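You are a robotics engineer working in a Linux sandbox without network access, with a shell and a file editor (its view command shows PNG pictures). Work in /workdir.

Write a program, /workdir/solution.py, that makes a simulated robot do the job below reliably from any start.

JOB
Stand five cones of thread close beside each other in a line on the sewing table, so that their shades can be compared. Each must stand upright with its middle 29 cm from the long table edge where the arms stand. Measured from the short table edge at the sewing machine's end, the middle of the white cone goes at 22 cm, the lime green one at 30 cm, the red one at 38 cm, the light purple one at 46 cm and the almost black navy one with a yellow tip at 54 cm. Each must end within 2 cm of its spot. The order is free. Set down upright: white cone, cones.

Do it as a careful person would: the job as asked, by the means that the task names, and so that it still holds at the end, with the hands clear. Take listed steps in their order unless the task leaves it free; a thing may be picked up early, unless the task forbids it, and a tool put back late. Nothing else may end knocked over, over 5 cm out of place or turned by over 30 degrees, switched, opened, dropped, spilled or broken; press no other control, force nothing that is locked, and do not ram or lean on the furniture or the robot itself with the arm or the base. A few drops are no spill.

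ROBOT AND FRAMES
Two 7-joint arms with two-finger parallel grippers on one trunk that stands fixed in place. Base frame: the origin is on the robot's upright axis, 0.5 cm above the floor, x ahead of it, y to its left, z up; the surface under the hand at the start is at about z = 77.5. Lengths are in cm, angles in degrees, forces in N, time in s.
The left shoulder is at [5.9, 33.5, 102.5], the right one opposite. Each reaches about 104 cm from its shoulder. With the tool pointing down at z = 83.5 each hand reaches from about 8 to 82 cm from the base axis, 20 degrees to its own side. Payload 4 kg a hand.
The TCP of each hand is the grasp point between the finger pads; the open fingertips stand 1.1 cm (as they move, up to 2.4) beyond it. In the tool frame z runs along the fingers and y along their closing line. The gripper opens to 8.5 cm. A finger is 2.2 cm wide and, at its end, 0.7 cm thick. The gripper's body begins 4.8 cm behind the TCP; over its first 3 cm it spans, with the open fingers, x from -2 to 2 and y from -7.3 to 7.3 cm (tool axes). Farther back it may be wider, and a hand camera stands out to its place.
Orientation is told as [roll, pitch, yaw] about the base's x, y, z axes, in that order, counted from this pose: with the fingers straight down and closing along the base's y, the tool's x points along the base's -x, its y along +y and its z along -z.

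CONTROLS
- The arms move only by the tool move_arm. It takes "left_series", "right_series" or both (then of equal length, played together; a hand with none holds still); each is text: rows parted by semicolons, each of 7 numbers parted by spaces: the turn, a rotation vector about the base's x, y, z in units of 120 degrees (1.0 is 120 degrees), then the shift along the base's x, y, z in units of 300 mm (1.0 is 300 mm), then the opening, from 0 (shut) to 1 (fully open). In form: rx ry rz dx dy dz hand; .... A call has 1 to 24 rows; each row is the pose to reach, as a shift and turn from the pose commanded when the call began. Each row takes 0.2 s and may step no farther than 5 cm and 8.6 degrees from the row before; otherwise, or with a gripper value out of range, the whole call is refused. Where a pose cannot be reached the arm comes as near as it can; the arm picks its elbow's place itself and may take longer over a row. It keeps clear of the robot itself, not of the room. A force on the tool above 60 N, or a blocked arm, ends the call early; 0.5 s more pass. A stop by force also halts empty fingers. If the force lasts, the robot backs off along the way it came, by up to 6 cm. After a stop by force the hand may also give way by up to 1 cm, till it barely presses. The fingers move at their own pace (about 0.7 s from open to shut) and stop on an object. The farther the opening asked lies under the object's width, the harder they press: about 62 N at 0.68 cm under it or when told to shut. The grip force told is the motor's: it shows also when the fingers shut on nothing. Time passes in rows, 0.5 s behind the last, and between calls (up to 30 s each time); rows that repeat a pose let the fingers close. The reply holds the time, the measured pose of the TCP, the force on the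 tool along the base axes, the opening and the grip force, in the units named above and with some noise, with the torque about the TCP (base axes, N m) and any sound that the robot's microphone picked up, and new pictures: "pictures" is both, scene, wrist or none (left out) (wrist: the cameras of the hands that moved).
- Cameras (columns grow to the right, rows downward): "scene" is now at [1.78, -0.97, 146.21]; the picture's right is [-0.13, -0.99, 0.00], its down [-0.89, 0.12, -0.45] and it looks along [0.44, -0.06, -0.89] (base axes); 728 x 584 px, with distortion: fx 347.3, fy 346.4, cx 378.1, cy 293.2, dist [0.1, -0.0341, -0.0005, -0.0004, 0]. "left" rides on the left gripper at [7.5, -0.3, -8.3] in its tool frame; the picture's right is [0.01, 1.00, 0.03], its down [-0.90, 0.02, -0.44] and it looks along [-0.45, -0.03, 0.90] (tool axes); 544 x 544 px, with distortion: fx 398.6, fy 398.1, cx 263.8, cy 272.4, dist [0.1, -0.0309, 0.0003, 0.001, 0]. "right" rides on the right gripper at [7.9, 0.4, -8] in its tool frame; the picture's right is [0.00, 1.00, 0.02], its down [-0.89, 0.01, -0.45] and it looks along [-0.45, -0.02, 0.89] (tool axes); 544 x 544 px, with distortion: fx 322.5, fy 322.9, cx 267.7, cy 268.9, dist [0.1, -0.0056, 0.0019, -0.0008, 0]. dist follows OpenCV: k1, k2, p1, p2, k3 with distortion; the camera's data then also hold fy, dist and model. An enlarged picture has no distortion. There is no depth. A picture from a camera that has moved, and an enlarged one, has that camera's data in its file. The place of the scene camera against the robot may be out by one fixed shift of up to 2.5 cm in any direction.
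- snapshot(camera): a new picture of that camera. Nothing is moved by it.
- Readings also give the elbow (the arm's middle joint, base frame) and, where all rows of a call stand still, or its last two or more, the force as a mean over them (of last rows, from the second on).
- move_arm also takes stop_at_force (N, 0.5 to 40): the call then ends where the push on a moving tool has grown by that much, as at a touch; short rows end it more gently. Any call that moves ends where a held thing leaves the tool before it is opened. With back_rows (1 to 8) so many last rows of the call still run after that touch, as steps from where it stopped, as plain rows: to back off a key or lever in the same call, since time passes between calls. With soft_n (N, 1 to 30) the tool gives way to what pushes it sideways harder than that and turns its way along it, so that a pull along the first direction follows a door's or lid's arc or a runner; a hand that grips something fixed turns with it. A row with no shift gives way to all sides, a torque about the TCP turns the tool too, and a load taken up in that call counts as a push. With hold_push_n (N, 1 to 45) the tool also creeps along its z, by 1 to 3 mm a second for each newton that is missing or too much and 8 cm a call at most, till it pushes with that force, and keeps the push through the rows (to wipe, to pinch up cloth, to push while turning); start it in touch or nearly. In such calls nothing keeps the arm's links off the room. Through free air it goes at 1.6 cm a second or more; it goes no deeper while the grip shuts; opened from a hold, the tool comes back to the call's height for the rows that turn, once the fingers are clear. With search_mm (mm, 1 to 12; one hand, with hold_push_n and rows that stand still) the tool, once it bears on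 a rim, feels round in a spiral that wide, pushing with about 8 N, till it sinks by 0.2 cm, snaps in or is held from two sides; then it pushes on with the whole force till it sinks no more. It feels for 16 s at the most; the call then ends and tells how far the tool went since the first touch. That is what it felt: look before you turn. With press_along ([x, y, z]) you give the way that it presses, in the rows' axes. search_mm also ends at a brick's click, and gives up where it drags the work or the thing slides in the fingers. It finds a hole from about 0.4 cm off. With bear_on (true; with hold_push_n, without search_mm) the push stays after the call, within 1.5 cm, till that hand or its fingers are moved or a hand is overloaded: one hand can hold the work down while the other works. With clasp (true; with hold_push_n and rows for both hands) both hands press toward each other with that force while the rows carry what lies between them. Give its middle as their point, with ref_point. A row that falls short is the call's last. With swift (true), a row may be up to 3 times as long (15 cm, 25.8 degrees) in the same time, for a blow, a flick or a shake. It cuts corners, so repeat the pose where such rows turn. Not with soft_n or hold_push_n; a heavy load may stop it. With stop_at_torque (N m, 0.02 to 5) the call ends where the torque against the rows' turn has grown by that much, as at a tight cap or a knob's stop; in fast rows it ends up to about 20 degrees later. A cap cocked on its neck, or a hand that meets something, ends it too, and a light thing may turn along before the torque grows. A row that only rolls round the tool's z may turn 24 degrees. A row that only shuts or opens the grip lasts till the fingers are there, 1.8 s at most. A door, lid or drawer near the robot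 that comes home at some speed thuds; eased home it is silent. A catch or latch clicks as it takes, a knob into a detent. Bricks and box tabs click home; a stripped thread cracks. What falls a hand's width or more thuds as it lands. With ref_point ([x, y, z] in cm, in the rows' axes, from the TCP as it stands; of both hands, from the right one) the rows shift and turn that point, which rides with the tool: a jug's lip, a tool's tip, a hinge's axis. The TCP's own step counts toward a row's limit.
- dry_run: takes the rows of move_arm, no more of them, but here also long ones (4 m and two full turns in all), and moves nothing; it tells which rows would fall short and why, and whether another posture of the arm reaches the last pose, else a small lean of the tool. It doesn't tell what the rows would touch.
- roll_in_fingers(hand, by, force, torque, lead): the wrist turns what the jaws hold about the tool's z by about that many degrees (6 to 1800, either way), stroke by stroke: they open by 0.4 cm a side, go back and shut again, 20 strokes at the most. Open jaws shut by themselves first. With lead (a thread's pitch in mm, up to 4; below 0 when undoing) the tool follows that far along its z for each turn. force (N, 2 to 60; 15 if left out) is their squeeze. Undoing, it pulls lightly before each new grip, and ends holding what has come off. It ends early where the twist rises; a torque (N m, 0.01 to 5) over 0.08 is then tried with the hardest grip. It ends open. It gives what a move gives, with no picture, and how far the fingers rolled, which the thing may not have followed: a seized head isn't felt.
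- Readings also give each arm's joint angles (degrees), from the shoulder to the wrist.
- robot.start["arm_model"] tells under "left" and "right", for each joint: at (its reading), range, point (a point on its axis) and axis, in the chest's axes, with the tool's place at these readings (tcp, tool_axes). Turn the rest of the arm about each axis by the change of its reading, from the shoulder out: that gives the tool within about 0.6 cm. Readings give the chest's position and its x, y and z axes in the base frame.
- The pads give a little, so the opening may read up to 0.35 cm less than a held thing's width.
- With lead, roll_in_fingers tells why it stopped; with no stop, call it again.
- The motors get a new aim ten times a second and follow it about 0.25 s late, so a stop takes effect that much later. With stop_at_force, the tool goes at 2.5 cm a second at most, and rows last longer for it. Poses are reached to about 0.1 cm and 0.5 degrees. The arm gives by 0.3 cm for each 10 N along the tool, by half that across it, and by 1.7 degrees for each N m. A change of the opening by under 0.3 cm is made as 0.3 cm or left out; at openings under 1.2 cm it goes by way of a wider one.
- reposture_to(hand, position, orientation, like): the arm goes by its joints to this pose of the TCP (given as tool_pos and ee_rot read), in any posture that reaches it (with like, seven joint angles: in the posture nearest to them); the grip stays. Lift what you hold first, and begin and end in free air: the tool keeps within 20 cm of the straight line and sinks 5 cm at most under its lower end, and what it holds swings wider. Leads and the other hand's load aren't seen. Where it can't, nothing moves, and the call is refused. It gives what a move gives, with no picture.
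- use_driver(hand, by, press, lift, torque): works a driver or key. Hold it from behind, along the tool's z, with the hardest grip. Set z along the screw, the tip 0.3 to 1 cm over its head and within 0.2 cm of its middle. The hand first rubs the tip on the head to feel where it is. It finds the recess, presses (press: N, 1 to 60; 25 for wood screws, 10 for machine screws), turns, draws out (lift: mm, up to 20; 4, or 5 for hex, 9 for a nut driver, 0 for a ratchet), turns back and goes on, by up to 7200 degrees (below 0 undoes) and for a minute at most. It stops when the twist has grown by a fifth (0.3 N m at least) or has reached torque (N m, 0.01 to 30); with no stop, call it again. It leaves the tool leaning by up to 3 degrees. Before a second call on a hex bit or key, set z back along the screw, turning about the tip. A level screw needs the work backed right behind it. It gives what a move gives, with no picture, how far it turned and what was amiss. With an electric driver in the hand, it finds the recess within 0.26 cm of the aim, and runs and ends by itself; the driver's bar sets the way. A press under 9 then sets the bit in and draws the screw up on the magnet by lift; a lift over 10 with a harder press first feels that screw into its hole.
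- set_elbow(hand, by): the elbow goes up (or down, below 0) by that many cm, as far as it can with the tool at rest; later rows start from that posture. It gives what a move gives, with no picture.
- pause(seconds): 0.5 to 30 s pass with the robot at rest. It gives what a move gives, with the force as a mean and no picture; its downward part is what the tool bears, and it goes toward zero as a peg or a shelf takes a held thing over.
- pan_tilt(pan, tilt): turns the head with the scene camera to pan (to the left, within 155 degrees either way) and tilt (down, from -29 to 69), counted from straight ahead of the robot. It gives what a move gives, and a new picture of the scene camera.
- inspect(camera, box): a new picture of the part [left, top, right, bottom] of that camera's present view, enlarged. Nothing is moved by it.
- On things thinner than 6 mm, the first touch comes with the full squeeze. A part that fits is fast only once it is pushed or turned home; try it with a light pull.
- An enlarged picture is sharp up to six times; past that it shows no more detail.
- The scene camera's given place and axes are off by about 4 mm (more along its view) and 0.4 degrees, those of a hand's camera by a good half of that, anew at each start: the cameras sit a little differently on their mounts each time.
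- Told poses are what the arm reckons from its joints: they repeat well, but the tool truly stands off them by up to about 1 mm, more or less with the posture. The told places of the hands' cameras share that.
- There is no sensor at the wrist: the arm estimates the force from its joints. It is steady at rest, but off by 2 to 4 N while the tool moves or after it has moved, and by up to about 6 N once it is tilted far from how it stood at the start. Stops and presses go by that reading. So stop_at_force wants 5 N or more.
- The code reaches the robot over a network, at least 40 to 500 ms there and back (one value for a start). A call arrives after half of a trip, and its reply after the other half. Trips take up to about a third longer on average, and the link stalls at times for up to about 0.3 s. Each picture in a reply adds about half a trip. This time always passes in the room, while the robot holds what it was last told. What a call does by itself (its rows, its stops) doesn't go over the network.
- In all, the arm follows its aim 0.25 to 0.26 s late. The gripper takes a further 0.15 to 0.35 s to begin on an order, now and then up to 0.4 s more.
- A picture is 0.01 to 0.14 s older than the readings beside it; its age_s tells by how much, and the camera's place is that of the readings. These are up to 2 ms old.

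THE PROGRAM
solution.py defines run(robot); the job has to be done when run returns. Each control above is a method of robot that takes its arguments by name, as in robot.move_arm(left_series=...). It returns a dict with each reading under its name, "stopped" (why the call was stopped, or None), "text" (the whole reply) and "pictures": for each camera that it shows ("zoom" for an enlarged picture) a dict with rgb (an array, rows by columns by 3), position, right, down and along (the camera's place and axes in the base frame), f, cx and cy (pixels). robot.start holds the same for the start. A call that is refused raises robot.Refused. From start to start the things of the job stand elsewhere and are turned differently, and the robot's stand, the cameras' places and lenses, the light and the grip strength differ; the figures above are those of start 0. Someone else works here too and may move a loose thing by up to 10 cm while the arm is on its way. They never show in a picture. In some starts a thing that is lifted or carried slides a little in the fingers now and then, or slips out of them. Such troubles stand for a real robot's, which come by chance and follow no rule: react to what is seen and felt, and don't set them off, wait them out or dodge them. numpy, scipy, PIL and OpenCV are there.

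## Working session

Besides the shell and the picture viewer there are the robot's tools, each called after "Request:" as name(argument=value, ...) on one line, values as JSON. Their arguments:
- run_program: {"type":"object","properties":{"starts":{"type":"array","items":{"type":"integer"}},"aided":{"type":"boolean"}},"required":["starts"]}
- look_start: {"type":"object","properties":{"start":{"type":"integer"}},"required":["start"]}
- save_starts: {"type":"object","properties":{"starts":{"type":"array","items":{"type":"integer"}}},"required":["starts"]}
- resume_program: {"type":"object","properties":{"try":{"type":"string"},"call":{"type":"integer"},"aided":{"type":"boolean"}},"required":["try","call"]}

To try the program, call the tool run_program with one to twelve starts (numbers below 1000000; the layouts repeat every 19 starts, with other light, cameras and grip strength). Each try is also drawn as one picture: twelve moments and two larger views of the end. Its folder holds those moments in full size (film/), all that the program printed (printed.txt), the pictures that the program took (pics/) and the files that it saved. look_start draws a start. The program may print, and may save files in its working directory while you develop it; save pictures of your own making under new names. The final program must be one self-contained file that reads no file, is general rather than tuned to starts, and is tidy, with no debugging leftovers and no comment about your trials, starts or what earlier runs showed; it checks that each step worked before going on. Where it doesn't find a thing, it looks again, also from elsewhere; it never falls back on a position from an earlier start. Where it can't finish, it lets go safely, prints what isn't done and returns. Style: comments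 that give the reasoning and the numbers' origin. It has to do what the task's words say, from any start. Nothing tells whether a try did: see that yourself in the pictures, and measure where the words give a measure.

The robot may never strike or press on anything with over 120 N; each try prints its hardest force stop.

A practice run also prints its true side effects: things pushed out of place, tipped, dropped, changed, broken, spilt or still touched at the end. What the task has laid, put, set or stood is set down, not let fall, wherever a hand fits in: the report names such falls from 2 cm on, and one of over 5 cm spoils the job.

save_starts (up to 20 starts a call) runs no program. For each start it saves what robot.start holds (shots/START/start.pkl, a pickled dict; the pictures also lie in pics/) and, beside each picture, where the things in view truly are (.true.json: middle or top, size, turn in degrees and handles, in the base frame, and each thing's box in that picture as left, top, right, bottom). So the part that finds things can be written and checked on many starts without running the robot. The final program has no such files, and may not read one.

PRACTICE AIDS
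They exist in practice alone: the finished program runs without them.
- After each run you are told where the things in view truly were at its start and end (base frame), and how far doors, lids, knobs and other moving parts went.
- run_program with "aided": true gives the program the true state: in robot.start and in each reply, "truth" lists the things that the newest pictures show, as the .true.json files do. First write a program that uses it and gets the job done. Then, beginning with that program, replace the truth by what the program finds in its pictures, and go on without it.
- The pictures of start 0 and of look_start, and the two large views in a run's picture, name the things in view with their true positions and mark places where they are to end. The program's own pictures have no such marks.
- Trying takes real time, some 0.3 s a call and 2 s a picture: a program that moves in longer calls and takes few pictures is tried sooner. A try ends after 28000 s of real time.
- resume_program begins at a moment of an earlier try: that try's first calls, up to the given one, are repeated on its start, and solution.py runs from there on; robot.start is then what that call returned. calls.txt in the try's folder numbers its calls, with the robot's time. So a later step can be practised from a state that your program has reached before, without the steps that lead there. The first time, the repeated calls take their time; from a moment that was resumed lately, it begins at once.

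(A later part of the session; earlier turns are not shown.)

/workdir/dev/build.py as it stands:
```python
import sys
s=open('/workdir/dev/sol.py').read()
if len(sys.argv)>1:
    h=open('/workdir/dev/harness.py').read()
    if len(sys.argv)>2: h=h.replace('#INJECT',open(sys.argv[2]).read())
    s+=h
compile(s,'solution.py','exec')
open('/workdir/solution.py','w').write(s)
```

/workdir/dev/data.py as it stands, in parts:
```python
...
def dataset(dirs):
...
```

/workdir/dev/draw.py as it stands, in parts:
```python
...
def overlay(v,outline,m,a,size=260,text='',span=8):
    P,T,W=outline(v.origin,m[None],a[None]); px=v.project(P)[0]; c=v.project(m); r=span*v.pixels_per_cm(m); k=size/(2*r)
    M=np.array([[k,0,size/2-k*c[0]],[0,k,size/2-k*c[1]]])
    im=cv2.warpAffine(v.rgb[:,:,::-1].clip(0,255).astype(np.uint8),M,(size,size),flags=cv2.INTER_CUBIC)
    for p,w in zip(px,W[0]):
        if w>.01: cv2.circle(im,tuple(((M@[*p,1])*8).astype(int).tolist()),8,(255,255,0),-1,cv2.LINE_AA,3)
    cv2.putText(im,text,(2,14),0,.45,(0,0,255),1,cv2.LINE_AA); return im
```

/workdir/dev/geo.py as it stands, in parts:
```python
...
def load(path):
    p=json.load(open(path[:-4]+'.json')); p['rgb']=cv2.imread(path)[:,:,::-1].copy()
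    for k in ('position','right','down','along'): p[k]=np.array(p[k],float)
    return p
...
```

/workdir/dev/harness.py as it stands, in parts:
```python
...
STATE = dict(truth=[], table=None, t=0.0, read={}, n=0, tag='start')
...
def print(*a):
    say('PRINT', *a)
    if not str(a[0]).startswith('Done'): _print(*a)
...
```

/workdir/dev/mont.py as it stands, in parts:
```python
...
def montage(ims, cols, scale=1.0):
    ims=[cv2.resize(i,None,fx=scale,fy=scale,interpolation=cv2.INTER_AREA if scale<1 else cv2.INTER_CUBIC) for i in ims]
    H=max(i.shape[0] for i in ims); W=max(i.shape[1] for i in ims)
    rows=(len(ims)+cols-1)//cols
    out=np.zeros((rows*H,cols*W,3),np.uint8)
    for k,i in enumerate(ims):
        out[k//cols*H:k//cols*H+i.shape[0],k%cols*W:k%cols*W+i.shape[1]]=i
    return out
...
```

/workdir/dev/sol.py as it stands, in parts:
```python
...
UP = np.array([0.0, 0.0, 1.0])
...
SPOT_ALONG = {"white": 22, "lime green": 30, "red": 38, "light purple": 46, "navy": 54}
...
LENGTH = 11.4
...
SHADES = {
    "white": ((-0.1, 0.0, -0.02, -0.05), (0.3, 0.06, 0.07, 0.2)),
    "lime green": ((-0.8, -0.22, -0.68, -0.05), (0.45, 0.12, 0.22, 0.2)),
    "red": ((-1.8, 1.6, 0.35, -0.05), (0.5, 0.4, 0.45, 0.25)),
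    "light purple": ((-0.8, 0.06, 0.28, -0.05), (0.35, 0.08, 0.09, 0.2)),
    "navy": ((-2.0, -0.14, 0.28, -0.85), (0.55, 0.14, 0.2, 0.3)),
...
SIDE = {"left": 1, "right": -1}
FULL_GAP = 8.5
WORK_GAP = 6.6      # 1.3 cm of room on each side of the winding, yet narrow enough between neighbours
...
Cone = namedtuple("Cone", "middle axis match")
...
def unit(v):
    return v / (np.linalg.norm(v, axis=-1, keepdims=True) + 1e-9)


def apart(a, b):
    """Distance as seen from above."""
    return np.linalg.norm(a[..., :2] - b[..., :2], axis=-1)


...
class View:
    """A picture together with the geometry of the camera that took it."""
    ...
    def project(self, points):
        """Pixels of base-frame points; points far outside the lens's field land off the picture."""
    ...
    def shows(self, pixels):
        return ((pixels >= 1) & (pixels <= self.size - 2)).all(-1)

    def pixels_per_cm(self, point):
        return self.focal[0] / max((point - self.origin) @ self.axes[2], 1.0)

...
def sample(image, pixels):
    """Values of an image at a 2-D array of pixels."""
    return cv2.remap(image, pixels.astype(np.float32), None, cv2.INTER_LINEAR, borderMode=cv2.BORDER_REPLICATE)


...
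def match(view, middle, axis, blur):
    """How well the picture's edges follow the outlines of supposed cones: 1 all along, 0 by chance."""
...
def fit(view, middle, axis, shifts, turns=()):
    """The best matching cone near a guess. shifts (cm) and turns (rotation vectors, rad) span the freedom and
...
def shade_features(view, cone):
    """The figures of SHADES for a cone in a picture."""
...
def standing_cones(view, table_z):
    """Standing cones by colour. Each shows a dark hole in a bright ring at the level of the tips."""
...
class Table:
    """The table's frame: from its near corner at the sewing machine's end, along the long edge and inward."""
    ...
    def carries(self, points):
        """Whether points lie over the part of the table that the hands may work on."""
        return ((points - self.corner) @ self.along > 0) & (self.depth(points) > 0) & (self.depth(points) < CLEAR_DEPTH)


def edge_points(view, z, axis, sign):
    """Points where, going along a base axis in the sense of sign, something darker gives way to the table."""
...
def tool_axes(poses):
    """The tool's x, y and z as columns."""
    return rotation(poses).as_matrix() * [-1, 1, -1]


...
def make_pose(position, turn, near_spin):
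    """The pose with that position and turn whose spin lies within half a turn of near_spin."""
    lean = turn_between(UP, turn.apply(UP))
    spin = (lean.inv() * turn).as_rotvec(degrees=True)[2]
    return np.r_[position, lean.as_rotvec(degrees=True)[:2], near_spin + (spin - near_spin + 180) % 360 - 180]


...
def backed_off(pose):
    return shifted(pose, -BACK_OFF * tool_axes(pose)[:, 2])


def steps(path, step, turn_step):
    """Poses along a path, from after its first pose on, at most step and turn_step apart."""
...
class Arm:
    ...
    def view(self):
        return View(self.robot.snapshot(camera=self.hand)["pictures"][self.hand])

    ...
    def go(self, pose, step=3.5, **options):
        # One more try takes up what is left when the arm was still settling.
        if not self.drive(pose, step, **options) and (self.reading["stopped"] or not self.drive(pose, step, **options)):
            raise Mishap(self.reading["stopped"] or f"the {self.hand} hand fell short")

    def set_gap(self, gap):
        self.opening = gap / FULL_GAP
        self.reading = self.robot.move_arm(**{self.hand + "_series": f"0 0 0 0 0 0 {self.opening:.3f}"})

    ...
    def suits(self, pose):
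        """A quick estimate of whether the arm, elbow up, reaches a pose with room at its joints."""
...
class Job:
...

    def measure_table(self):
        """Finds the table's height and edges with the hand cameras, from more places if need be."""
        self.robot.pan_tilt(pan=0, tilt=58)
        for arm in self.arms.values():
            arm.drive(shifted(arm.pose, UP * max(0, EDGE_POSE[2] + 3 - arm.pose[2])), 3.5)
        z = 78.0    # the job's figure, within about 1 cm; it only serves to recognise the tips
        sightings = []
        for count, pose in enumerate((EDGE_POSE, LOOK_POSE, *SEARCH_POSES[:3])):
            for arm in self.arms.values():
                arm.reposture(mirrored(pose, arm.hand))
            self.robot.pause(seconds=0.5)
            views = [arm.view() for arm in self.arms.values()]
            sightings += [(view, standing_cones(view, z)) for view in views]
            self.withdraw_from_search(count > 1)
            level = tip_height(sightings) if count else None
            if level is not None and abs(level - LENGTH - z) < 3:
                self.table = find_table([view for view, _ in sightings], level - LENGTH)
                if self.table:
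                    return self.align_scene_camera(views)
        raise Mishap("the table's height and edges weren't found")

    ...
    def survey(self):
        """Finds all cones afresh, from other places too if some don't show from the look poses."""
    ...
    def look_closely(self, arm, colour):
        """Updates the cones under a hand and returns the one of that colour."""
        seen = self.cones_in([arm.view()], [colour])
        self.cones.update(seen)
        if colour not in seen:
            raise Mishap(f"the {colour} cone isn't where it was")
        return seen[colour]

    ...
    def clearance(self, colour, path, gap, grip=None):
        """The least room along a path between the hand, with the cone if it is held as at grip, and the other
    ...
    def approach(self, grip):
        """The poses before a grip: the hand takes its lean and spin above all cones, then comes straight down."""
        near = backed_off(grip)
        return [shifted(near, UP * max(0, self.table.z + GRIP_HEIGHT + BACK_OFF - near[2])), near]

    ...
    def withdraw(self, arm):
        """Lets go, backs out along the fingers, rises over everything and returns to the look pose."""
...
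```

```bash
cd /workdir; grep -n "NEXT_MOVE" runs/007_start6/steps.txt | cut -c1-200; awk '/NEXT_MOVE.*, .red., \(/{f=1} f{print; n++} n>32{exit}' runs/007_start6/steps.txt | grep -v -e snapshot -e inspect | sed 's/ J \[.*\] / /' | cut -c1-250; echo; awk '/NEXT_MOVE.*, .white., \(/{f=1} f{print; n++} n>32{exit}' runs/007_start9/steps.txt | grep -v -e snapshot -e inspect | sed 's/ J \[.*\] / /'| cut -c1-250
```

```text
25:  15.4 #19 NEXT_MOVE cpu 0.1 (['lime green', 'red', 'white', 'navy', 'light purple'], 'white', ('left', [46.45, 20.41, 85.2, 0.0, 0.0, 83.51], [59.59, 13.36, 85.2, 0.0, 0.0, 83.51]))
60:  41.7 #41 NEXT_MOVE cpu 0.1 (['lime green', 'red', 'navy', 'light purple'], 'navy', ('right', [41.13, -23.99, 85.2, 0.0, 0.0, -96.49], [55.97, -18.43, 85.2, 0.0, 0.0, -96.49]))
95:  68.5 #63 NEXT_MOVE cpu 0.1 (['lime green', 'red', 'light purple'], 'red', ('left', [43.84, 7.59, 85.2, 0.0, 0.0, 83.51], [57.78, -2.53, 85.2, 0.0, 0.0, 83.51]))
132:  98.4 #87 NEXT_MOVE cpu 0.1 (['lime green', 'light purple'], 'light purple', ('right', [52.24, -28.15, 85.2, 0.0, 0.0, -96.49], [56.87, -10.48, 85.2, 0.0, 0.0, -96.49]))
168: 126.9 #110 NEXT_MOVE cpu 0.1 (['lime green'], 'lime green', ('right', [43.29, -5.72, 85.2, 0.0, 0.0, -96.49], [58.68, 5.42, 85.2, 0.0, 0.0, -96.49]))
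  68.5 #63 NEXT_MOVE cpu 0.1 (['lime green', 'red', 'light purple'], 'red', ('left', [43.84, 7.59, 85.2, 0.0, 0.0, 83.51], [57.78, -2.53, 85.2, 0.0, 0.0, 83.51]))
  72.9 #64     move left [43.84, 7.63, 94.72] [-0.1, 0.0, 83.3] gap 6.65 0.1 F [-1.8, 1.0, 1.5] 
  72.9 #65 LOOK_CLOSELY cpu 0.1 ('at', [43.76, 7.63], 'err', [-0.14, 0.03, -0.1], 'tilt', 0.0, 0, 'm', 0.52)
  73.8 #66     move left [43.84, 7.61, 94.71] [0.0, 0.0, 83.8] gap 6.65 0.1 F [-1.8, 1.1, 1.2] 
  79.0 #67     move left [43.73, 7.56, 85.11] [0.0, 0.0, 83.3] gap 6.65 0.0 F [-0.2, 0.8, 1.4] 
  79.0 #68 IN_FINGERS cpu 0.1 ({'slide': False}, ('at', [43.73, 7.5], 'err', [-0.17, -0.1, 0.37], 'tilt', 0.0, 0, 'm', 0.69), 'expected', ('at', [43.76, 7.63], 'err', [-0.14, 0.03, -0.1], 'tilt', 0.0, 0, 'm', 0.52))
  81.0 #69     move left [43.75, 7.53, 85.16] [0.3, 0.1, 83.3] gap 3.84 21.0 F [0.0, 1.1, 0.9] 
  81.0 #69 TAKE cpu 0.2 
  81.0 #72     dry every row is in reach
  82.8 #73     move left [43.75, 7.54, 87.73] [0.3, 0.1, 83.4] gap 3.65 21.1 F [-0.7, 0.4, 2.1] 
  85.6 #74     move left [57.62, -2.51, 87.72] [0.6, -0.3, 83.3] gap 3.65 21.0 F [-4.9, 3.0, 5.2] 
  85.6 #75 IN_FINGERS cpu 0.1 ({'slide': True}, ('at', [57.56, -1.98], 'err', [-0.14, 0.52, 1.63], 'tilt', 12.7, 1, 'm', 0.46), 'expected', ('at', [57.61, -2.4], 'err', [-0.09, 0.1, 2.46], 'tilt', 0.5, 1, 'm', 0.52))
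  87.0 #76     move left [57.88, -3.85, 88.15] [-0.3, -12.8, 83.4] gap 3.65 20.1 F [-0.5, 0.2, 0.4] 
  87.0 #76 CARRY cpu 0.6 
  88.1 #77     move left [57.85, -3.86, 87.91] [-0.2, -12.8, 83.4] gap 3.65 21.2 F [-1.1, 0.7, 1.3] ["stopped in row 1 (left hand): the force on the tool changed by as much as was asked; the commanded pose now lies on the row's line, as far along as 
  89.3 #78     move left [57.85, -3.87, 87.91] [-0.2, -12.7, 83.4] gap 3.65 20.8 F [-1.3, 0.6, 2.1] ["stopped in row 1 (left hand): the force on the tool changed by as much as was asked; the commanded pose now lies on the row's line, as far along as 
  89.3 #78 LOWER cpu 0.0 aim 85.79 got 87.91
  90.7 #79     move left [57.95, -3.84, 87.91] [-0.2, -12.7, 83.4] gap 6.65 0.0 F [-1.1, 0.3, 1.2] 
  92.1 #80     move left [57.66, -5.94, 97.14] [-0.1, -12.7, 83.3] gap 6.65 0.1 F [-0.1, 1.3, 0.7] 
  93.7 #81     move left [53.22, 5.22, 105.21] [-0.2, -12.6, 83.4] gap 6.65 0.0 F [-0.7, 0.3, 1.7] 
  95.0 #82     move left [53.23, 5.21, 105.26] [-0.2, -12.7, 83.4] gap 8.52 0.0 F [-1.1, 0.4, 2.0] 
  98.4 #83     repo left [43.02, 31.01, 117.95] [-0.2, 27.8, 90.2] gap 8.52 0.0 F [-1.1, -0.2, 1.9] 
  98.4 #86 SURVEY cpu 0.6 
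            lime green ('at', [43.26, -5.71], 'err', [-0.14, -0.21, -0.0], 'tilt', 0.0, 0, 'm', 0.47) off 19.02
            red ('at', [58.25, -1.6], 'err', [-0.05, -0.1, -0.1], 'tilt', 0.0, 0, 'm', 0.61) off 1.05

  16.6 #19 NEXT_MOVE cpu 0.1 (['red', 'white', 'lime green', 'light purple', 'navy'], 'white', ('left', [41.87, 21.37, 86.01, 0.0, 0.0, 86.6], [55.5, 15.01, 86.01, 0.0, 0.0, 86.6]))
  22.8 #20     move left [41.88, 21.38, 95.49] [0.2, 0.3, 86.2] gap 6.63 0.1 F [0.0, -0.5, 1.2] 
  22.8 #21 LOOK_CLOSELY cpu 0.1 ('at', [41.91, 21.4], 'err', [0.21, 0.3, -0.29], 'tilt', 0.0, 0, 'm', 0.46)
  24.1 #22     move left [41.96, 21.4, 95.51] [-0.4, -0.2, 86.7] gap 6.63 0.0 F [0.5, 1.5, 1.6] 
  28.6 #23     move left [41.85, 21.42, 86.02] [0.1, 0.2, 86.7] gap 6.63 0.0 F [-0.7, -1.2, 0.4] 
  28.6 #24 IN_FINGERS cpu 0.1 ({'slide': False}, ('at', [41.9, 21.34], 'err', [0.2, 0.24, -0.17], 'tilt', 0.0, 0, 'm', 0.62), 'expected', ('at', [41.91, 21.4], 'err', [0.21, 0.3, -0.29], 'tilt', 0.0, 0, 'm', 0.46))
  31.0 #25     move left [41.85, 21.41, 86.08] [0.0, 0.2, 86.7] gap 3.82 46.3 F [-1.0, -0.4, 0.3] 
  31.0 #25 TAKE cpu 0.2 
  31.0 #28     dry every row is in reach
  33.4 #29     move left [41.88, 21.48, 88.53] [0.0, 0.2, 86.8] gap 3.82 32.8 F [-0.2, 0.1, -1.6] 
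  36.0 #30     move left [55.45, 14.95, 88.55] [0.2, 0.2, 86.2] gap 3.59 20.9 F [-1.8, 0.0, -0.3] 
  36.0 #31 IN_FINGERS cpu 0.1 ({'slide': True}, ('at', [55.47, 14.92], 'err', [0.17, -0.28, 1.89], 'tilt', 3.9, 5, 'm', 0.41), 'expected', ('at', [55.44, 14.94], 'err', [0.14, -0.26, 1.98], 'tilt', 0.2, 5, 'm', 0.46))
  36.0 #31 CARRY cpu 0.6 
  37.6 #32     move left [55.45, 14.96, 88.56] [0.3, 0.2, 86.2] gap 3.59 46.4 F [-0.9, 0.2, 1.3] ["stopped in row 1 (left hand): the force on the tool changed by as much as was asked; the commanded pose now lies on the row's line, as far along as the
  38.9 #33     move left [55.48, 14.96, 88.56] [0.3, 0.2, 86.2] gap 3.59 46.5 F [-0.5, 0.1, 0.6] ["stopped in row 1 (left hand): the force on the tool changed by as much as was asked; the commanded pose now lies on the row's line, as far along as the
  38.9 #33 LOWER cpu 0.0 aim 86.08 got 88.56
  40.4 #34     move left [55.48, 14.96, 88.55] [0.3, 0.2, 86.2] gap 6.55 0.1 F [-0.3, -0.2, 0.7] 
  41.9 #35     move left [55.55, 15.0, 98.12] [0.3, 0.2, 86.2] gap 6.55 0.0 F [0.2, -0.1, -0.8] 
  43.2 #36     move left [51.74, 19.84, 106.02] [0.2, 0.3, 86.2] gap 6.55 0.1 F [-0.1, -1.6, -0.7] 
  44.7 #37     move left [51.74, 19.82, 106.0] [0.3, 0.2, 86.2] gap 8.5 0.0 F [-0.2, -1.5, -0.5] 
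  47.3 #38     repo left [42.94, 31.03, 117.98] [-0.2, 27.8, 89.8] gap 8.5 0.1 F [2.2, 1.2, -1.0] 
  47.3 #41 SURVEY cpu 0.6 
            red ('at', [40.06, 8.59], 'err', [0.16, 0.39, -0.29], 'tilt', 0.0, 0, 'm', 0.63) off 17.35
            white ('at', [55.3, 15.81], 'err', [0.5, 0.31, -0.29], 'tilt', 0.0, 0, 'm', 0.51) off 0.82
            lime green ('at', [40.18, -4.71], 'err', [0.08, 0.09, -0.19], 'tilt', 0.0, 0, 'm', 0.46) off 18.92
```

```bash
cd /workdir; grep -h "IN_FINGERS.*True" runs/00[67]_*/steps.txt | sed "s/.*True}, //; s/'at', \[[^]]*\], //g; s/'//g" | cut -c1-150
```

```text
(err, [-0.08, -0.18, 0.03], tilt, 1.7, 0, m, 0.51), expected, (err, [-0.06, -0.06, -0.01], tilt, 0.1, 0, m, 0.5))
(err, [-0.09, -0.0, 0.3], tilt, 1.9, 1, m, 0.51), expected, (err, [-0.01, -0.03, 0.06], tilt, 0.0, 1, m, 0.53))
(err, [-0.02, 0.19, -0.16], tilt, 3.0, 0, m, 0.44), expected, (err, [0.01, -0.13, 0.04], tilt, 0.0, 0, m, 0.56))
(err, [-0.02, -0.13, 0.16], tilt, 0.4, 0, m, 0.56), expected, (err, [0.05, -0.17, 0.1], tilt, 0.1, 0, m, 0.62))
(err, [-0.03, -0.13, 0.19], tilt, 0.1, 0, m, 0.58), expected, (err, [0.03, -0.28, -0.02], tilt, 0.1, 0, m, 0.49))
(err, [0.05, -0.39, -0.39], tilt, 4.1, 0, m, 0.53), expected, (err, [0.04, -0.12, -0.24], tilt, 0.3, 0, m, 0.45))
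(err, [-0.18, 0.08, 0.39], tilt, 0.8, 0, m, 0.6), expected, (err, [-0.04, 0.34, -0.18], tilt, 0.2, 0, m, 0.46))
(err, [-0.15, 0.23, 0.3], tilt, 0.1, 0, m, 0.6), expected, (err, [0.01, 0.43, -0.17], tilt, 0.1, 0, m, 0.43))
(err, [-0.18, 0.11, 0.38], tilt, 1.2, 0, m, 0.56), expected, (err, [-0.01, 0.39, -0.1], tilt, 0.0, 0, m, 0.54))
(err, [-0.06, 0.08, 0.18], tilt, 0.8, 0, m, 0.64), expected, (err, [0.02, -0.06, -0.07], tilt, 0.1, 0, m, 0.58))
(err, [-0.0, 0.26, 0.09], tilt, 0.6, 0, m, 0.56), expected, (err, [-0.01, 0.21, 0.17], tilt, 0.1, 0, m, 0.66))
(err, [0.07, 0.04, -0.15], tilt, 0.8, 0, m, 0.57), expected, (err, [-0.01, -0.03, 0.01], tilt, 0.2, 0, m, 0.59))
(err, [0.05, 0.35, -0.02], tilt, 3.1, 0, m, 0.56), expected, (err, [-0.05, 0.16, 0.02], tilt, 0.1, 0, m, 0.63))
(err, [0.01, -0.05, 0.24], tilt, 0.7, 0, m, 0.54), expected, (err, [-0.03, 0.05, 0.17], tilt, 0.2, 0, m, 0.63))
(err, [-0.04, 0.31, 0.14], tilt, 0.1, 0, m, 0.57), expected, (err, [-0.05, 0.21, 0.03], tilt, 0.0, 0, m, 0.62))
(err, [0.12, -0.23, -0.33], tilt, 0.2, 0, m, 0.6), expected, (err, [-0.09, -0.24, -0.37], tilt, 0.1, 0, m, 0.62))
(err, [-0.03, 0.07, -0.08], tilt, 1.2, 0, m, 0.61), expected, (err, [-0.03, 0.27, -0.48], tilt, 0.3, 0, m, 0.44))
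(err, [0.03, 0.11, -0.13], tilt, 0.2, 0, m, 0.59), expected, (err, [-0.02, 0.14, -0.46], tilt, 0.1, 0, m, 0.43))
(err, [-0.05, 0.03, 0.02], tilt, 0.3, 0, m, 0.58), expected, (err, [-0.02, 0.16, -0.38], tilt, 0.0, 0, m, 0.47))
(err, [0.16, -0.16, -0.15], tilt, 0.2, 0, m, 0.68), expected, (err, [-0.08, -0.35, -0.46], tilt, 0.1, 0, m, 0.44))
(err, [0.05, 0.35, -0.07], tilt, 0.2, 0, m, 0.62), expected, (err, [-0.01, 0.41, -0.71], tilt, 0.1, 0, m, 0.45))
(err, [-0.04, 0.09, 0.01], tilt, 0.1, 0, m, 0.62), expected, (err, [-0.01, -0.04, -0.58], tilt, 0.1, 0, m, 0.4))
(err, [0.04, 0.32, -0.03], tilt, 0.7, 0, m, 0.61), expected, (err, [0.04, 0.38, -0.68], tilt, 0.1, 0, m, 0.4))
(err, [-0.01, 0.03, -0.08], tilt, 0.3, 0, m, 0.64), expected, (err, [-0.02, -0.19, -0.41], tilt, 0.0, 0, m, 0.51))
(err, [0.06, 0.34, -0.11], tilt, 0.4, 0, m, 0.56), expected, (err, [-0.02, 0.54, -0.53], tilt, 0.1, 0, m, 0.53))
(err, [-0.03, 0.02, 0.26], tilt, 2.0, 0, m, 0.62), expected, (err, [0.0, -0.09, -0.08], tilt, 0.2, 0, m, 0.46))
(err, [-0.05, -0.1, -0.06], tilt, 0.6, 0, m, 0.57), expected, (err, [0.04, -0.08, -0.0], tilt, 0.3, 0, m, 0.65))
(err, [-0.14, 0.52, 1.63], tilt, 12.7, 1, m, 0.46), expected, (err, [-0.09, 0.1, 2.46], tilt, 0.5, 1, m, 0.52))
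(err, [-0.18, 0.01, 0.06], tilt, 0.3, 0, m, 0.6), expected, (err, [-0.05, -0.14, -0.14], tilt, 0.2, 0, m, 0.57))
(err, [-0.19, 0.01, 0.04], tilt, 0.6, 0, m, 0.56), expected, (err, [-0.06, -0.07, -0.0], tilt, 0.1, 0, m, 0.68))
(err, [0.03, 0.05, -0.09], tilt, 2.6, 1, m, 0.56), expected, (err, [-0.01, -0.17, -0.08], tilt, 0.4, 1, m, 0.56))
(err, [-0.0, 0.1, -0.01], tilt, 2.3, 0, m, 0.55), expected, (err, [0.04, -0.03, -0.01], tilt, 0.2, 0, m, 0.66))
(err, [0.01, 0.07, -0.18], tilt, 2.4, 0, m, 0.56), expected, (err, [-0.02, -0.19, 0.01], tilt, 0.1, 0, m, 0.67))
(err, [-0.15, 0.08, 0.09], tilt, 0.5, 1, m, 0.46), expected, (err, [-0.01, 0.03, -0.05], tilt, 0.1, 1, m, 0.61))
(err, [-0.08, -0.16, 0.06], tilt, 2.4, 0, m, 0.55), expected, (err, [-0.07, -0.17, -0.08], tilt, 0.0, 0, m, 0.44))
(err, [0.04, 0.03, -0.0], tilt, 0.2, 0, m, 0.6), expected, (err, [0.02, 0.08, -0.43], tilt, 0.2, 0, m, 0.47))
(err, [-0.02, 0.06, 0.02], tilt, 0.4, 0, m, 0.62), expected, (err, [-0.02, 0.22, -0.41], tilt, 0.0, 0, m, 0.47))
(err, [0.1, 0.09, -0.01], tilt, 1.0, 0, m, 0.63), expected, (err, [0.05, 0.31, -0.38], tilt, 0.1, 0, m, 0.53))
(err, [0.08, -0.14, -0.08], tilt, 0.5, 0, m, 0.72), expected, (err, [0.04, -0.42, -0.52], tilt, 0.1, 0, m, 0.43))
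(err, [0.05, -0.18, -0.16], tilt, 0.8, 0, m, 0.61), expected, (err, [0.03, -0.33, -0.43], tilt, 0.1, 0, m, 0.59))
(err, [0.17, -0.28, 1.89], tilt, 3.9, 5, m, 0.41), expected, (err, [0.14, -0.26, 1.98], tilt, 0.2, 5, m, 0.46))
(err, [0.15, 0.03, 0.28], tilt, 0.5, 0, m, 0.62), expected, (err, [0.09, 0.32, -0.27], tilt, 0.5, 0, m, 0.43))
(err, [0.19, 0.14, -0.01], tilt, 0.7, 0, m, 0.53), expected, (err, [-0.02, 0.28, -0.14], tilt, 0.1, 0, m, 0.51))
(err, [0.13, 0.66, 0.28], tilt, 7.8, 0, m, 0.53), expected, (err, [0.01, -0.12, -0.28], tilt, 0.2, 0, m, 0.54))
(err, [0.2, 0.14, -0.47], tilt, 4.2, 0, m, 0.59), expected, (err, [0.07, -0.33, -0.36], tilt, 0.2, 0, m, 0.39))
```

```bash
cd /workdir; cat > dev/inj_pivot.py <<'E'
def inject():
    def work(self):
        self.measure_table(); self.survey()
        rng = np.random.default_rng(int(self.table.corner[0] * 100))
        for colour, cone in list(self.cones.items()):
            arm = self.arms['left' if cone.middle[1] > -1 else 'right']
            arm.opening = WORK_GAP / FULL_GAP
            for k in range(4):
                for _ in range(30):
                    spin = self.table.heading + 90 * SIDE[arm.hand]
                    lean = rng.uniform(-25, 25) if k else 0
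                    turn = Rotation.from_euler('yz', [lean, spin], degrees=True)
                    grip = make_pose(cone.middle + UP * (rng.uniform(8, 10.6) - LENGTH / 2), turn, spin)
                    if self.clearance(colour, [backed_off(grip), grip], WORK_GAP) > 0.8 and arm.suits(grip): break
                for p in self.approach(grip): arm.go(p)
                arm.go(grip, stop_at_force=8); arm.set_gap(0)
                STATE['tag'] = 'pivot'; arm.view(); STATE['tag'] = 'x'
                arm.set_gap(WORK_GAP); arm.go(backed_off(grip))
                cone = self.look_closely(arm, colour) if k == 0 else cone
            self.withdraw(arm)
    Job.work = work; Job.report = lambda s: None
E
python dev/build.py h dev/inj_pivot.py
cat > dev/t6.py <<'E'
import sys,glob; sys.path.insert(0,'dev')
from sol import *; import sol; from data import *; from geo import load
def table_of(d):
    T=d['table']; a=np.radians(T['yaw']-90); ex=np.array([np.cos(a),np.sin(a),0]); al=np.cross(ex,UP)
    return Table(np.array(T['top'])-30.5*ex-38*al,ex)
for dd in sorted(glob.glob('runs/00[67]_*')):
    out=[]
    for d in dataset([dd]):
        if d['tag']!='measure_table' or d['cam'] not in('left','right'): continue
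        v=View(load(d['file'])); T=table_of(d)
        for name,(a,n,rng) in dict(short=(T.inward,T.along,np.arange(3,22,.3)),long=(T.along,T.inward,np.arange(5,80,.3))).items():
            t=np.arange(-2,2,.02); P=T.corner+rng[:,None,None]*a+t[None,:,None]*n
            px=v.project(P); ok=v.shows(px).all(1)
            if ok.sum()<15: continue
            g=sample(v.rgb[...,2],px)[ok]; lo=np.median(g[:,:40],1); hi=np.median(g[:,-40:],1); k=hi-lo>60
            if k.sum()<15: continue
            prof=((g-lo[:,None])/(hi-lo)[:,None])[k]
            e=t[np.argmax(prof>.5,1)]
            pts=edge_points(v,T.z,*((1,-1) if name=='short' else (0,1))); o=(pts-T.corner)@n; o=o[np.abs(o)<1.2]
            out.append(f"{name[0]}{d['cam'][0]} {np.median(e):5.2f}/{np.median(o):5.2f}")
    print(dd[5:].ljust(11),' | '.join(out))
E
python dev/t6.py
```

```text
006_start0  sl -0.49/-0.55 | ll  0.26/ 0.24 | lr -0.02/-0.21 | sl -0.46/-0.49 | ll  0.30/ 0.25 | lr  0.10/-0.09
007_start1  sl -0.56/-0.65 | ll  0.00/-0.05 | lr  0.28/ 0.24 | sl -0.61/-0.70 | ll  0.02/-0.04 | lr  0.32/ 0.28
007_start2  sl -0.34/-0.43 | ll  0.28/ 0.22 | lr  0.22/ 0.28 | sl -0.29/-0.39 | ll  0.40/ 0.34 | lr  0.25/ 0.26
007_start4  sl -0.48/-0.57 | ll  0.48/ 0.41 | lr  0.46/ 0.30 | sl -0.36/-0.44 | ll  0.50/ 0.43 | lr  0.54/ 0.46
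007_start5  sl -0.42/-0.50 | ll  0.60/ 0.59 | lr  0.16/ 0.15 | sl -0.22/-0.28 | ll  0.66/ 0.59 | lr  0.26/ 0.22 | sl  0.06/-0.01 | ll  0.70/ 0.64 | lr  0.39/ 0.33
007_start6  sl -0.30/-0.47 | ll -0.06/-0.21 | lr  0.28/ 0.35 | sl -0.32/-0.46 | ll  0.10/-0.06 | lr  0.20/ 0.23
007_start7  sl -0.12/-0.25 | ll  0.14/ 0.04 | lr  0.27/ 0.25 | sl -0.04/-0.16 | ll  0.24/ 0.12 | lr  0.30/ 0.25
007_start8  sl -0.39/-0.48 | ll  0.41/ 0.36 | lr  0.20/ 0.07 | sl -0.19/-0.23 | ll  0.31/ 0.22 | lr  0.32/ 0.18 | sl  0.06/ 0.03 | ll  0.28/ 0.17 | lr  0.56/ 0.53
007_start9  sl -0.81/-0.89 | ll  0.52/ 0.45 | lr  0.10/ 0.00 | sl -0.69/-0.75 | ll  0.50/ 0.43 | lr  0.26/ 0.19
```

Request:
run_program(starts=[12,14,17], aided=true)

```text
start 12: the program ran to its end; ended at 277 s after 178 calls; force stops 0; side effects: none; picture: runs/008_start12/film.png
truly, at the start (base frame, cm): cone of thread middle [43.2, 22.6, 83.9], turned 89.0 degrees; table behind the tape measure top [58.2, 0.3, 78.1], turned 89.0 degrees; cone of thread middle [42.7, -3.4, 83.8], turned 89.0 degrees; cone of thread middle [41.9, 9.6, 83.9], turned 89.0 degrees; cone of thread middle [50.9, -28.5, 83.9], turned 18.0 degrees; cone of thread middle [36.0, -22.0, 83.8], turned -58.0 degrees; lower satin facing middle [64.0, 28.0, 78.2], its own corners [[70.8, 19.4, 78.2], [71.1, 36.4, 78.2], [57.2, 36.7, 78.2], [56.8, 19.7, 78.2]], 100% lying open; upper satin facing middle [64.0, 28.2, 78.2], its own corners [[70.2, 19.9, 78.2], [70.5, 36.1, 78.2], [57.8, 36.4, 78.2], [57.4, 20.2, 78.2]], 100% lying open; tape measure middle [77.6, -4.7, 78.7], its own corners [[96.6, -30.2, 78.4], [85.0, 3.8, 78.1], [84.8, 3.9, 80.0], [95.4, -31.7, 78.3]], 79% lying open; glitter sleeve piece middle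 [75.9, -40.8, 78.3], its own corners [[89.0, -67.4, 78.4], [87.7, -45.1, 78.2], [62.3, -22.8, 78.2], [60.7, -38.2, 78.4]], 100% lying open; lid middle [83.2, 8.4, 98.0], turned 89.0 degrees; black crepe offcut middle [63.5, -49.2, 78.2], its own corners [[74.2, -48.9, 78.2], [71.6, -42.6, 78.2], [59.5, -38.7, 78.2], [55.1, -62.1, 78.2]], 100% lying open; glitter edged snippet middle [80.9, -32.8, 78.2], its own corners [[81.2, -35.8, 78.2], [83.5, -31.8, 78.2], [78.3, -32.0, 78.2], [79.3, -35.1, 78.1]], 100% lying open; water bottle middle [83.2, 8.4, 88.3], turned 89.0 degrees; dark trimming middle [78.6, 8.5, 78.2], its own corners [[79.3, 7.3, 78.2], [78.8, 10.0, 78.2], [77.7, 9.0, 78.2], [77.6, 7.7, 78.2]], 100% lying open
truly, at the end (base frame, cm): cone of thread middle [43.2, 22.6, 83.9], turned 89.0 degrees; table behind the tape measure top [58.2, 0.3, 78.1], turned 89.0 degrees; cone of thread middle [42.7, -3.4, 83.8], turned 89.0 degrees; cone of thread middle [41.9, 9.6, 83.9], turned 89.0 degrees; cone of thread middle [50.8, -28.5, 83.9], turned 18.0 degrees; cone of thread middle [35.9, -22.0, 83.8], turned -58.0 degrees
spot err white [0.16, 0.29, 0.28] navy [0.08, 0.29, 0.28] scene shift [1.36, 0.38, -1.23]
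TRUE off [15.1, 18.4, 17.5, 21.6, 21.5] tilt [0, 0, 0, 0, 0] rounds 0

start 14: the program ran to its end; ended at 262 s after 178 calls; force stops 0; side effects: none; picture: runs/008_start14/film.png
truly, at the start (base frame, cm): cone of thread middle [41.6, 24.9, 83.4], turned 88.0 degrees; table behind the tape measure top [56.4, 2.4, 77.7], turned 88.0 degrees; cone of thread middle [40.8, -1.1, 83.3], turned 88.0 degrees; cone of thread middle [40.2, 12.0, 83.4], turned 88.0 degrees; cone of thread middle [49.4, -33.2, 83.4], turned -180.0 degrees; cone of thread middle [36.0, -25.2, 83.3], turned 79.0 degrees; black crepe offcut middle [61.1, -47.1, 77.7], its own corners [[71.8, -46.9, 77.7], [69.3, -40.6, 77.7], [57.3, -36.5, 77.7], [52.6, -59.9, 77.7]], 100% lying open; glitter sleeve piece middle [73.6, -38.8, 77.8], its own corners [[86.4, -65.6, 78.0], [85.4, -43.3, 77.8], [60.2, -20.7, 77.8], [58.4, -36.1, 77.9]], 100% lying open; lower satin facing middle [62.5, 30.1, 77.7], its own corners [[69.1, 21.4, 77.7], [69.7, 38.4, 77.7], [55.8, 38.8, 77.7], [55.2, 21.9, 77.7]], 100% lying open; upper satin facing middle [62.5, 30.3, 77.8], its own corners [[68.6, 22.0, 77.8], [69.1, 38.2, 77.8], [56.3, 38.6, 77.8], [55.8, 22.4, 77.8]], 100% lying open; lid middle [81.4, 10.2, 97.5], turned 88.0 degrees; glitter edged snippet middle [78.7, -30.9, 77.7], its own corners [[79.0, -33.9, 77.7], [81.4, -30.0, 77.7], [76.1, -30.0, 77.7], [77.1, -33.1, 77.7]], 100% lying open; tape measure middle [75.7, -2.8, 78.2], its own corners [[94.4, -28.5, 78.0], [83.2, 5.7, 77.7], [83.0, 5.8, 79.6], [93.3, -29.9, 77.8]], 79% lying open
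truly, at the end (base frame, cm): cone of thread middle [41.5, 24.9, 83.4], turned 88.0 degrees; table behind the tape measure top [56.4, 2.4, 77.7], turned 88.0 degrees; cone of thread middle [40.8, -1.1, 83.3], turned 88.0 degrees; cone of thread middle [40.1, 12.0, 83.4], turned 88.0 degrees; cone of thread middle [49.5, -33.2, 83.4], turned -179.0 degrees; cone of thread middle [36.1, -25.2, 83.3], turned 79.0 degrees; upper satin facing middle [62.5, 30.3, 77.8], its own corners [[68.6, 22.0, 77.8], [69.1, 38.2, 77.8], [56.3, 38.6, 77.8], [55.8, 22.4, 77.8]], 100% lying open; lower satin facing middle [62.5, 30.1, 77.7], its own corners [[69.1, 21.4, 77.7], [69.7, 38.4, 77.7], [55.8, 38.8, 77.7], [55.2, 21.9, 77.7]], 100% lying open
spot err white [-0.11, 0.51, -0.56] navy [0.14, 0.51, -0.56] scene shift [-0.33, -0.83, -2.55]
TRUE off [15.4, 18.4, 17.6, 28.1, 21.7] tilt [0, 0, 0, 0, 1] rounds 0

start 17: the program ran to its end; ended at 318 s after 178 calls; force stops 0; side effects: none; picture: runs/008_start17/film.png
truly, at the start (base frame, cm): cone of thread middle [42.2, 27.5, 84.5], turned 90.0 degrees; table behind the tape measure top [57.7, 5.5, 78.8], turned 90.0 degrees; cone of thread middle [42.2, 1.5, 84.4], turned 90.0 degrees; cone of thread middle [41.2, 14.5, 84.5], turned 90.0 degrees; cone of thread middle [51.2, -24.9, 84.5], turned -43.0 degrees; cone of thread middle [34.5, -11.5, 84.4], turned -2.0 degrees; lower satin facing middle [62.9, 33.4, 78.8], its own corners [[69.8, 24.9, 78.8], [69.7, 41.9, 78.8], [55.8, 41.9, 78.8], [55.9, 24.9, 78.8]], 100% lying open; upper satin facing middle [62.8, 33.5, 78.9], its own corners [[69.2, 25.4, 78.9], [69.2, 41.6, 78.9], [56.4, 41.6, 78.9], [56.4, 25.5, 78.9]], 100% lying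 open; lid middle [82.4, 14.1, 98.6], turned 90.0 degrees; water bottle middle [82.4, 14.1, 88.9], turned 90.0 degrees; dark trimming middle [77.9, 14.2, 78.8], its own corners [[78.6, 13.0, 78.8], [78.1, 15.7, 78.8], [76.9, 14.6, 78.8], [76.9, 13.4, 78.8]], 100% lying open; glitter trimming middle [83.0, 19.8, 78.9], its own corners [[84.1, 17.0, 78.8], [86.1, 21.0, 78.8], [80.5, 21.9, 78.8], [80.3, 18.9, 78.8]], 100% lying open; tape measure middle [77.1, 0.9, 79.3], its own corners [[96.7, -24.1, 79.1], [84.4, 9.6, 78.8], [84.2, 9.7, 80.7], [95.6, -25.6, 78.9]], 79% lying open
truly, at the end (base frame, cm): cone of thread middle [42.1, 27.5, 84.5], turned 90.0 degrees; table behind the tape measure top [57.7, 5.5, 78.8], turned 90.0 degrees; cone of thread middle [42.0, 1.5, 84.4], turned 90.0 degrees; cone of thread middle [41.0, 14.5, 84.5], turned 90.0 degrees; cone of thread middle [51.0, -24.8, 84.5], turned -45.0 degrees; cone of thread middle [34.0, -11.5, 84.4], turned -1.0 degrees; upper satin facing middle [62.8, 33.5, 78.9], its own corners [[69.2, 25.4, 78.9], [69.2, 41.6, 78.9], [56.4, 41.6, 78.9], [56.4, 25.5, 78.9]], 100% lying open; lower satin facing middle [62.9, 33.4, 78.8], its own corners [[69.8, 24.9, 78.8], [69.7, 41.9, 78.8], [55.8, 41.9, 78.8], [55.9, 24.9, 78.8]], 100% lying open
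spot err white [0.09, 0.17, -0.21] navy [-0.01, 0.17, -0.21] scene shift [0.76, 0.4, -1.86]
TRUE off [15.3, 18.6, 17.7, 22.9, 22.2] tilt [0, 0, 0, 0, 0] rounds 0
```

```bash
cd /workdir; cat > dev/t7.py <<'E'
import sys,glob; sys.path.insert(0,'dev')
from sol import *; import sol; from data import *; from geo import load; from mont import montage
def table_of(d):
    T=d['table']; a=np.radians(T['yaw']-90); ex=np.array([np.cos(a),np.sin(a),0]); al=np.cross(ex,UP)
    return Table(np.array(T['top'])-30.5*ex-38*al,ex)
ims=[]
for dd in ('runs/007_start9','runs/007_start8','runs/007_start2'):
    d=[d for d in dataset([dd]) if d['tag']=='measure_table' and d['cam']=='left'][0]
    v=View(load(d['file'])); T=table_of(d); u=np.arange(-4,10,.035)
    P=T.corner+u[::-1,None,None]*T.inward+u[None,:,None]*T.along
    im=sample(load(d['file'])['rgb'][...,::-1].copy(),v.project(P)); k=int(4/.035)
    im[::6,k]=(0,0,255); im[len(u)-1-k,::6]=(0,0,255); ims.append(im); print(v.origin-T.corner,d['table'])
cv2.imwrite('dev/m0.png',montage(ims,3))
E
python dev/t7.py
```

```text
[ 8.04943447 -0.82416899 39.55      ] {'name': 'table behind the tape measure', 'top': [55.8, -1.8, 78.3], 'size': [36.0, 10.0], 'yaw': 87.0}
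[10.25854615 -1.19191402 40.65      ] {'name': 'table behind the tape measure', 'top': [56.6, 1.1, 77.3], 'size': [36.0, 10.0], 'yaw': 91.0}
[15.37696715 -7.06167566 39.53      ] {'name': 'table behind the tape measure', 'top': [52.9, 7.7, 78.8], 'size': [36.0, 10.0], 'yaw': 93.0}
```

View /workdir/dev/m0.png

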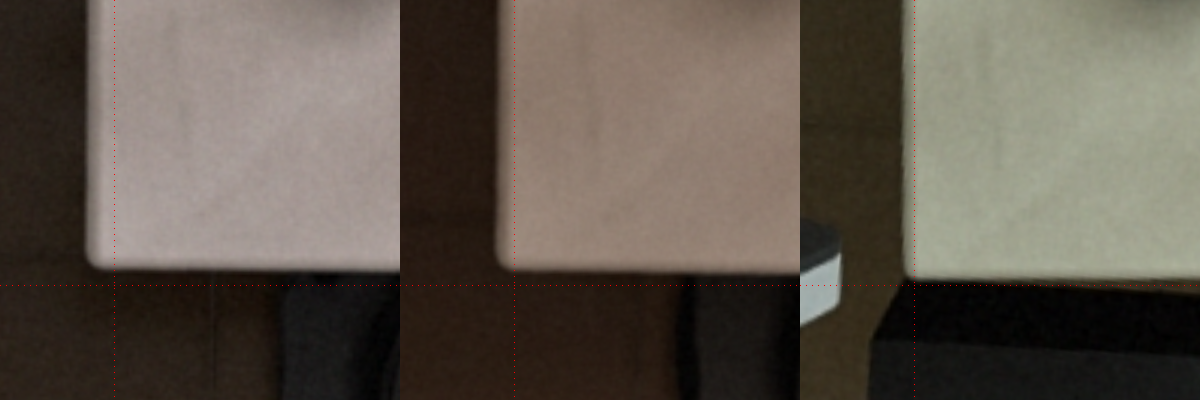

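```bash
cd /workdir; cat > dev/t8.py <<'E'
import sys,glob; sys.path.insert(0,'dev')
from sol import *; import sol; from data import *; from geo import load; from mont import montage; from draw import overlay
def held_fit(view,pose,cone,slide0):
    x,closing,z=tool_axes(pose).T
    tilt,slide=(g.ravel()[:,None] for g in np.meshgrid(np.radians(np.arange(-30,31,2.)),np.arange(-1,3.6,.25)))
    turns=Rotation.from_rotvec(tilt*closing)
    middles=pose[:3]+turns.apply(cone.middle-slide*cone.axis-pose[:3]); axes=turns.apply(cone.axis)
    blur=float(np.clip(round(0.07*view.pixels_per_cm(cone.middle)),1,3))
    s=np.array([match(view,middles+dy*closing,axes,blur*1.5) for dy in (-.15,0,.15)]).max(0)
    k=s.argmax()
    across=unit(np.cross(closing,axes[k]))
    return Cone(middles[k],axes[k],s[k]),fit(view,middles[k],axes[k],[.07*across,.08*closing,.15*axes[k]],[.012*closing])
ims=[];E=[]
for d in dataset(sorted(glob.glob('runs/008_*'))):
    if d['tag']!='pivot': continue
    h=d['cam']; v=View(load(d['file'])); R=d['read']
    pose=make_pose(R[h+'_tool_pos'],Rotation.from_euler('xyz',R[h+'_ee_rot'],degrees=True),150*SIDE[h])
    nm,t=min(d['every'].items(),key=lambda t:apart(np.array(t[1]['centre']),pose))
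    z=tool_axes(pose)[:,2]; guess=Cone(pose[:3]+z*2.3,-z,0)
    a,b=held_fit(v,pose,guess,0)
    ang=lambda c:np.degrees(np.arccos(c.axis[2]))
    hh=pose[2]-d['z0']
    E.append((ang(a),ang(b),*(b.middle-t['centre']),b.match,hh,R[h+'_finger_gap'],ang(guess),nm in('green','navy')))
    if max(ang(a),ang(b))>4: print(d['file'][5:],nm,'lean %.0f h %.1f gap %.2f'%(ang(guess),hh,R[h+'_finger_gap']),'err %.1f %.1f'%(ang(a),ang(b)),(b.middle-t['centre']).round(1),round(a.match,2),round(b.match,2)); ims.append(overlay(v,outline,b.middle,b.axis,300,nm,7))
E=np.array(E); print(len(E),np.percentile(E[:,:2],[50,90,100],axis=0).round(1),E[:,2:5].std(0).round(2),E[:,5].min())
k=(E[:,8]<2); print(np.c_[E[k,6],E[k,7],E[k,9]][np.argsort(E[k,6])].round(2).T)
if ims: cv2.imwrite('dev/m0.png',montage(ims[:12],4))
E
python dev/t8.py
```

```text
008_start12/pics/026_right.png green lean 0 h 9.4 gap 3.73 err 4.1 3.7 [ 0.   0.1 -0.4] 0.4 0.4
008_start12/pics/086_left.png red lean 19 h 8.7 gap 3.81 err 9.3 7.6 [-0.1 -0.5  1.1] 0.49 0.47
008_start14/pics/045_left.png white lean 4 h 8.4 gap 3.81 err 5.7 6.0 [-0.2  0.   1.3] 0.4 0.44
008_start14/pics/067_left.png red lean 0 h 10.0 gap 3.69 err 2.0 4.3 [-0.3 -0.1 -0.5] 0.47 0.5
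008_start14/pics/095_left.png red lean 11 h 8.1 gap 3.81 err 4.6 5.4 [-0.2  0.2  0.9] 0.44 0.42
008_start14/pics/107_right.png green lean 0 h 9.7 gap 3.69 err 4.1 1.9 [ 0.   0.1 -0.3] 0.39 0.47
008_start14/pics/189_right.png navy lean 24 h 8.0 gap 3.75 err 4.3 3.5 [-0.  -0.4 -0.6] 0.42 0.44
60 [[1.1 0.7]
 [3.7 3.7]
 [9.3 7.6]] [0.11 0.22 0.55] 0.3956106712808534
[[ 8.33  8.66  8.87  8.94  8.99  9.23  9.43  9.51  9.59  9.6   9.64  9.73
   9.97 10.01 10.13 10.17 10.39]
 [ 3.69  3.75  3.77  3.77  3.75  3.72  3.73  3.65  3.63  3.69  3.69  3.69
   3.69  3.69  3.69  3.65  3.65]
 [ 0.    1.    0.    1.    0.    0.    1.    0.    1.    1.    0.    1.
   0.    0.    0.    1.    0.  ]]
```

```bash
cd /workdir; python - <<'E'
import glob,re,numpy as np
A=[]
for f in glob.glob('runs/00[67]_*/steps.txt'):
    for l in open(f):
        if "IN_FINGERS" in l and 'False' in l:
            e=re.findall(r"'err', (\[[^]]*\])",l); m=re.findall(r"'m', ([\d.]+)",l); A.append(eval(e[0])+eval(e[1])+[float(x) for x in m])
A=np.array(A); print('rms fingers',np.sqrt((A[:,:3]**2).mean(0)).round(2),'hover',np.sqrt((A[:,3:6]**2).mean(0)).round(2),'max',abs(A[:,:6]).max(0),'min match',A[:,6:].min(0))
E
cat > dev/t9.py <<'E'
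import sys,glob; sys.path.insert(0,'dev')
from sol import *; import sol; from data import *; from geo import load
sol.GOOD_MATCH=0.1
N=dict(zip(NAMES,SPOT_ALONG)); ms=[]; bad=[]; F={c:[] for c in SPOT_ALONG}
def table_of(d):
    T=d['table']; a=np.radians(T['yaw']-90); ex=np.array([np.cos(a),np.sin(a),0]); al=np.cross(ex,UP)
    return Table(np.array(T['top'])-30.5*ex-38*al,ex)
for n,d in enumerate(dataset(sorted(glob.glob('runs/00[67]_*')))):
    if d['cam']=='scene' or d['tag'] not in('survey','look_closely','carry','measure_table') or (d['tag'] in('survey','carry') and n%2): continue
    v=View(load(d['file'])); tb=table_of(d); tol=4.5 if d['cam']=='zoom' else 1.3
    S={c:x for c,x in standing_cones(v,d['z0']).items() if tb.carries(x.middle)}
    for nm,t in d['every'].items():
        got=S.get(N[nm])
        if got is None: continue
        if apart(got.middle,np.array(t['centre']))>tol: bad.append((d['file'][5:],d['tag'],nm,round(got.match,2),(got.middle-t['centre']).round(1)))
        else: ms.append((got.match,d['file'][5:],d['tag'],nm)); F[N[nm]].append(shade_features(v,got))
print(len(ms)); 
for m in sorted(ms)[:8]: print('low',round(m[0],2),*m[1:])
for b in sorted(bad,key=lambda b:-b[3])[:12]: print('bad',*b)
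for c,f in F.items():
    f=np.array(f); print(c,len(f),f.mean(0).round(2),f.std(0).round(2),np.linalg.norm((f-SHADES[c][0])/SHADES[c][1],axis=1).max().round(1))
E
python dev/t9.py
```

```text
rms fingers [0.11 0.21 0.2 ] hover [0.1  0.24 0.29] max [0.26 0.61 0.38 0.22 0.62 0.56] min match [0.53 0.39]
610
low 0.25 007_start9/pics/086_zoom.png carry red
low 0.34 006_start0/pics/082_zoom.png carry red
low 0.35 007_start6/pics/008_left.png measure_table white
low 0.36 006_start0/pics/008_left.png measure_table white
low 0.36 007_start4/pics/008_left.png measure_table white
low 0.37 007_start7/pics/020_zoom.png survey white
low 0.37 007_start7/pics/017_zoom.png measure_table white
low 0.37 007_start7/pics/083_zoom.png carry white
bad 007_start5/pics/016_right.png measure_table white 0.17 [ 18.9 -83.2   0. ]
bad 007_start8/pics/093_right.png carry white 0.15 [ -7.3 -17.3   0. ]
bad 007_start5/pics/041_zoom.png carry white 0.12 [ 24.5 -29.1   0. ]
bad 007_start5/pics/097_zoom.png carry white 0.12 [ 10.3 -24.    0. ]
bad 007_start2/pics/059_zoom.png carry white 0.11 [ 25.5 -28.4   0. ]
bad 007_start2/pics/086_zoom.png carry white 0.11 [ 10.8 -23.9   0. ]
bad 006_start0/pics/030_zoom.png carry white 0.1 [ 25.5 -15.4  -0.1]
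bad 007_start4/pics/045_right.png survey white 0.1 [ 26.9 -25.   -0.1]
bad 007_start9/pics/031_zoom.png carry white 0.1 [ 25.8 -16.4   0. ]
white 121 [-0.18  0.01 -0.03 -0.  ] [0.2  0.02 0.04 0.02] 2.2
lime green 134 [-0.78 -0.2  -0.68  0.01] [0.44 0.03 0.18 0.02] 2.5
red 115 [-1.81  1.63  0.34 -0.  ] [0.41 0.28 0.27 0.02] 2.5
light purple 123 [-0.78  0.05  0.26  0.  ] [0.25 0.03 0.03 0.02] 2.2
navy 117 [-1.94 -0.15  0.28 -0.77] [0.58 0.04 0.07 0.19] 1.8
```

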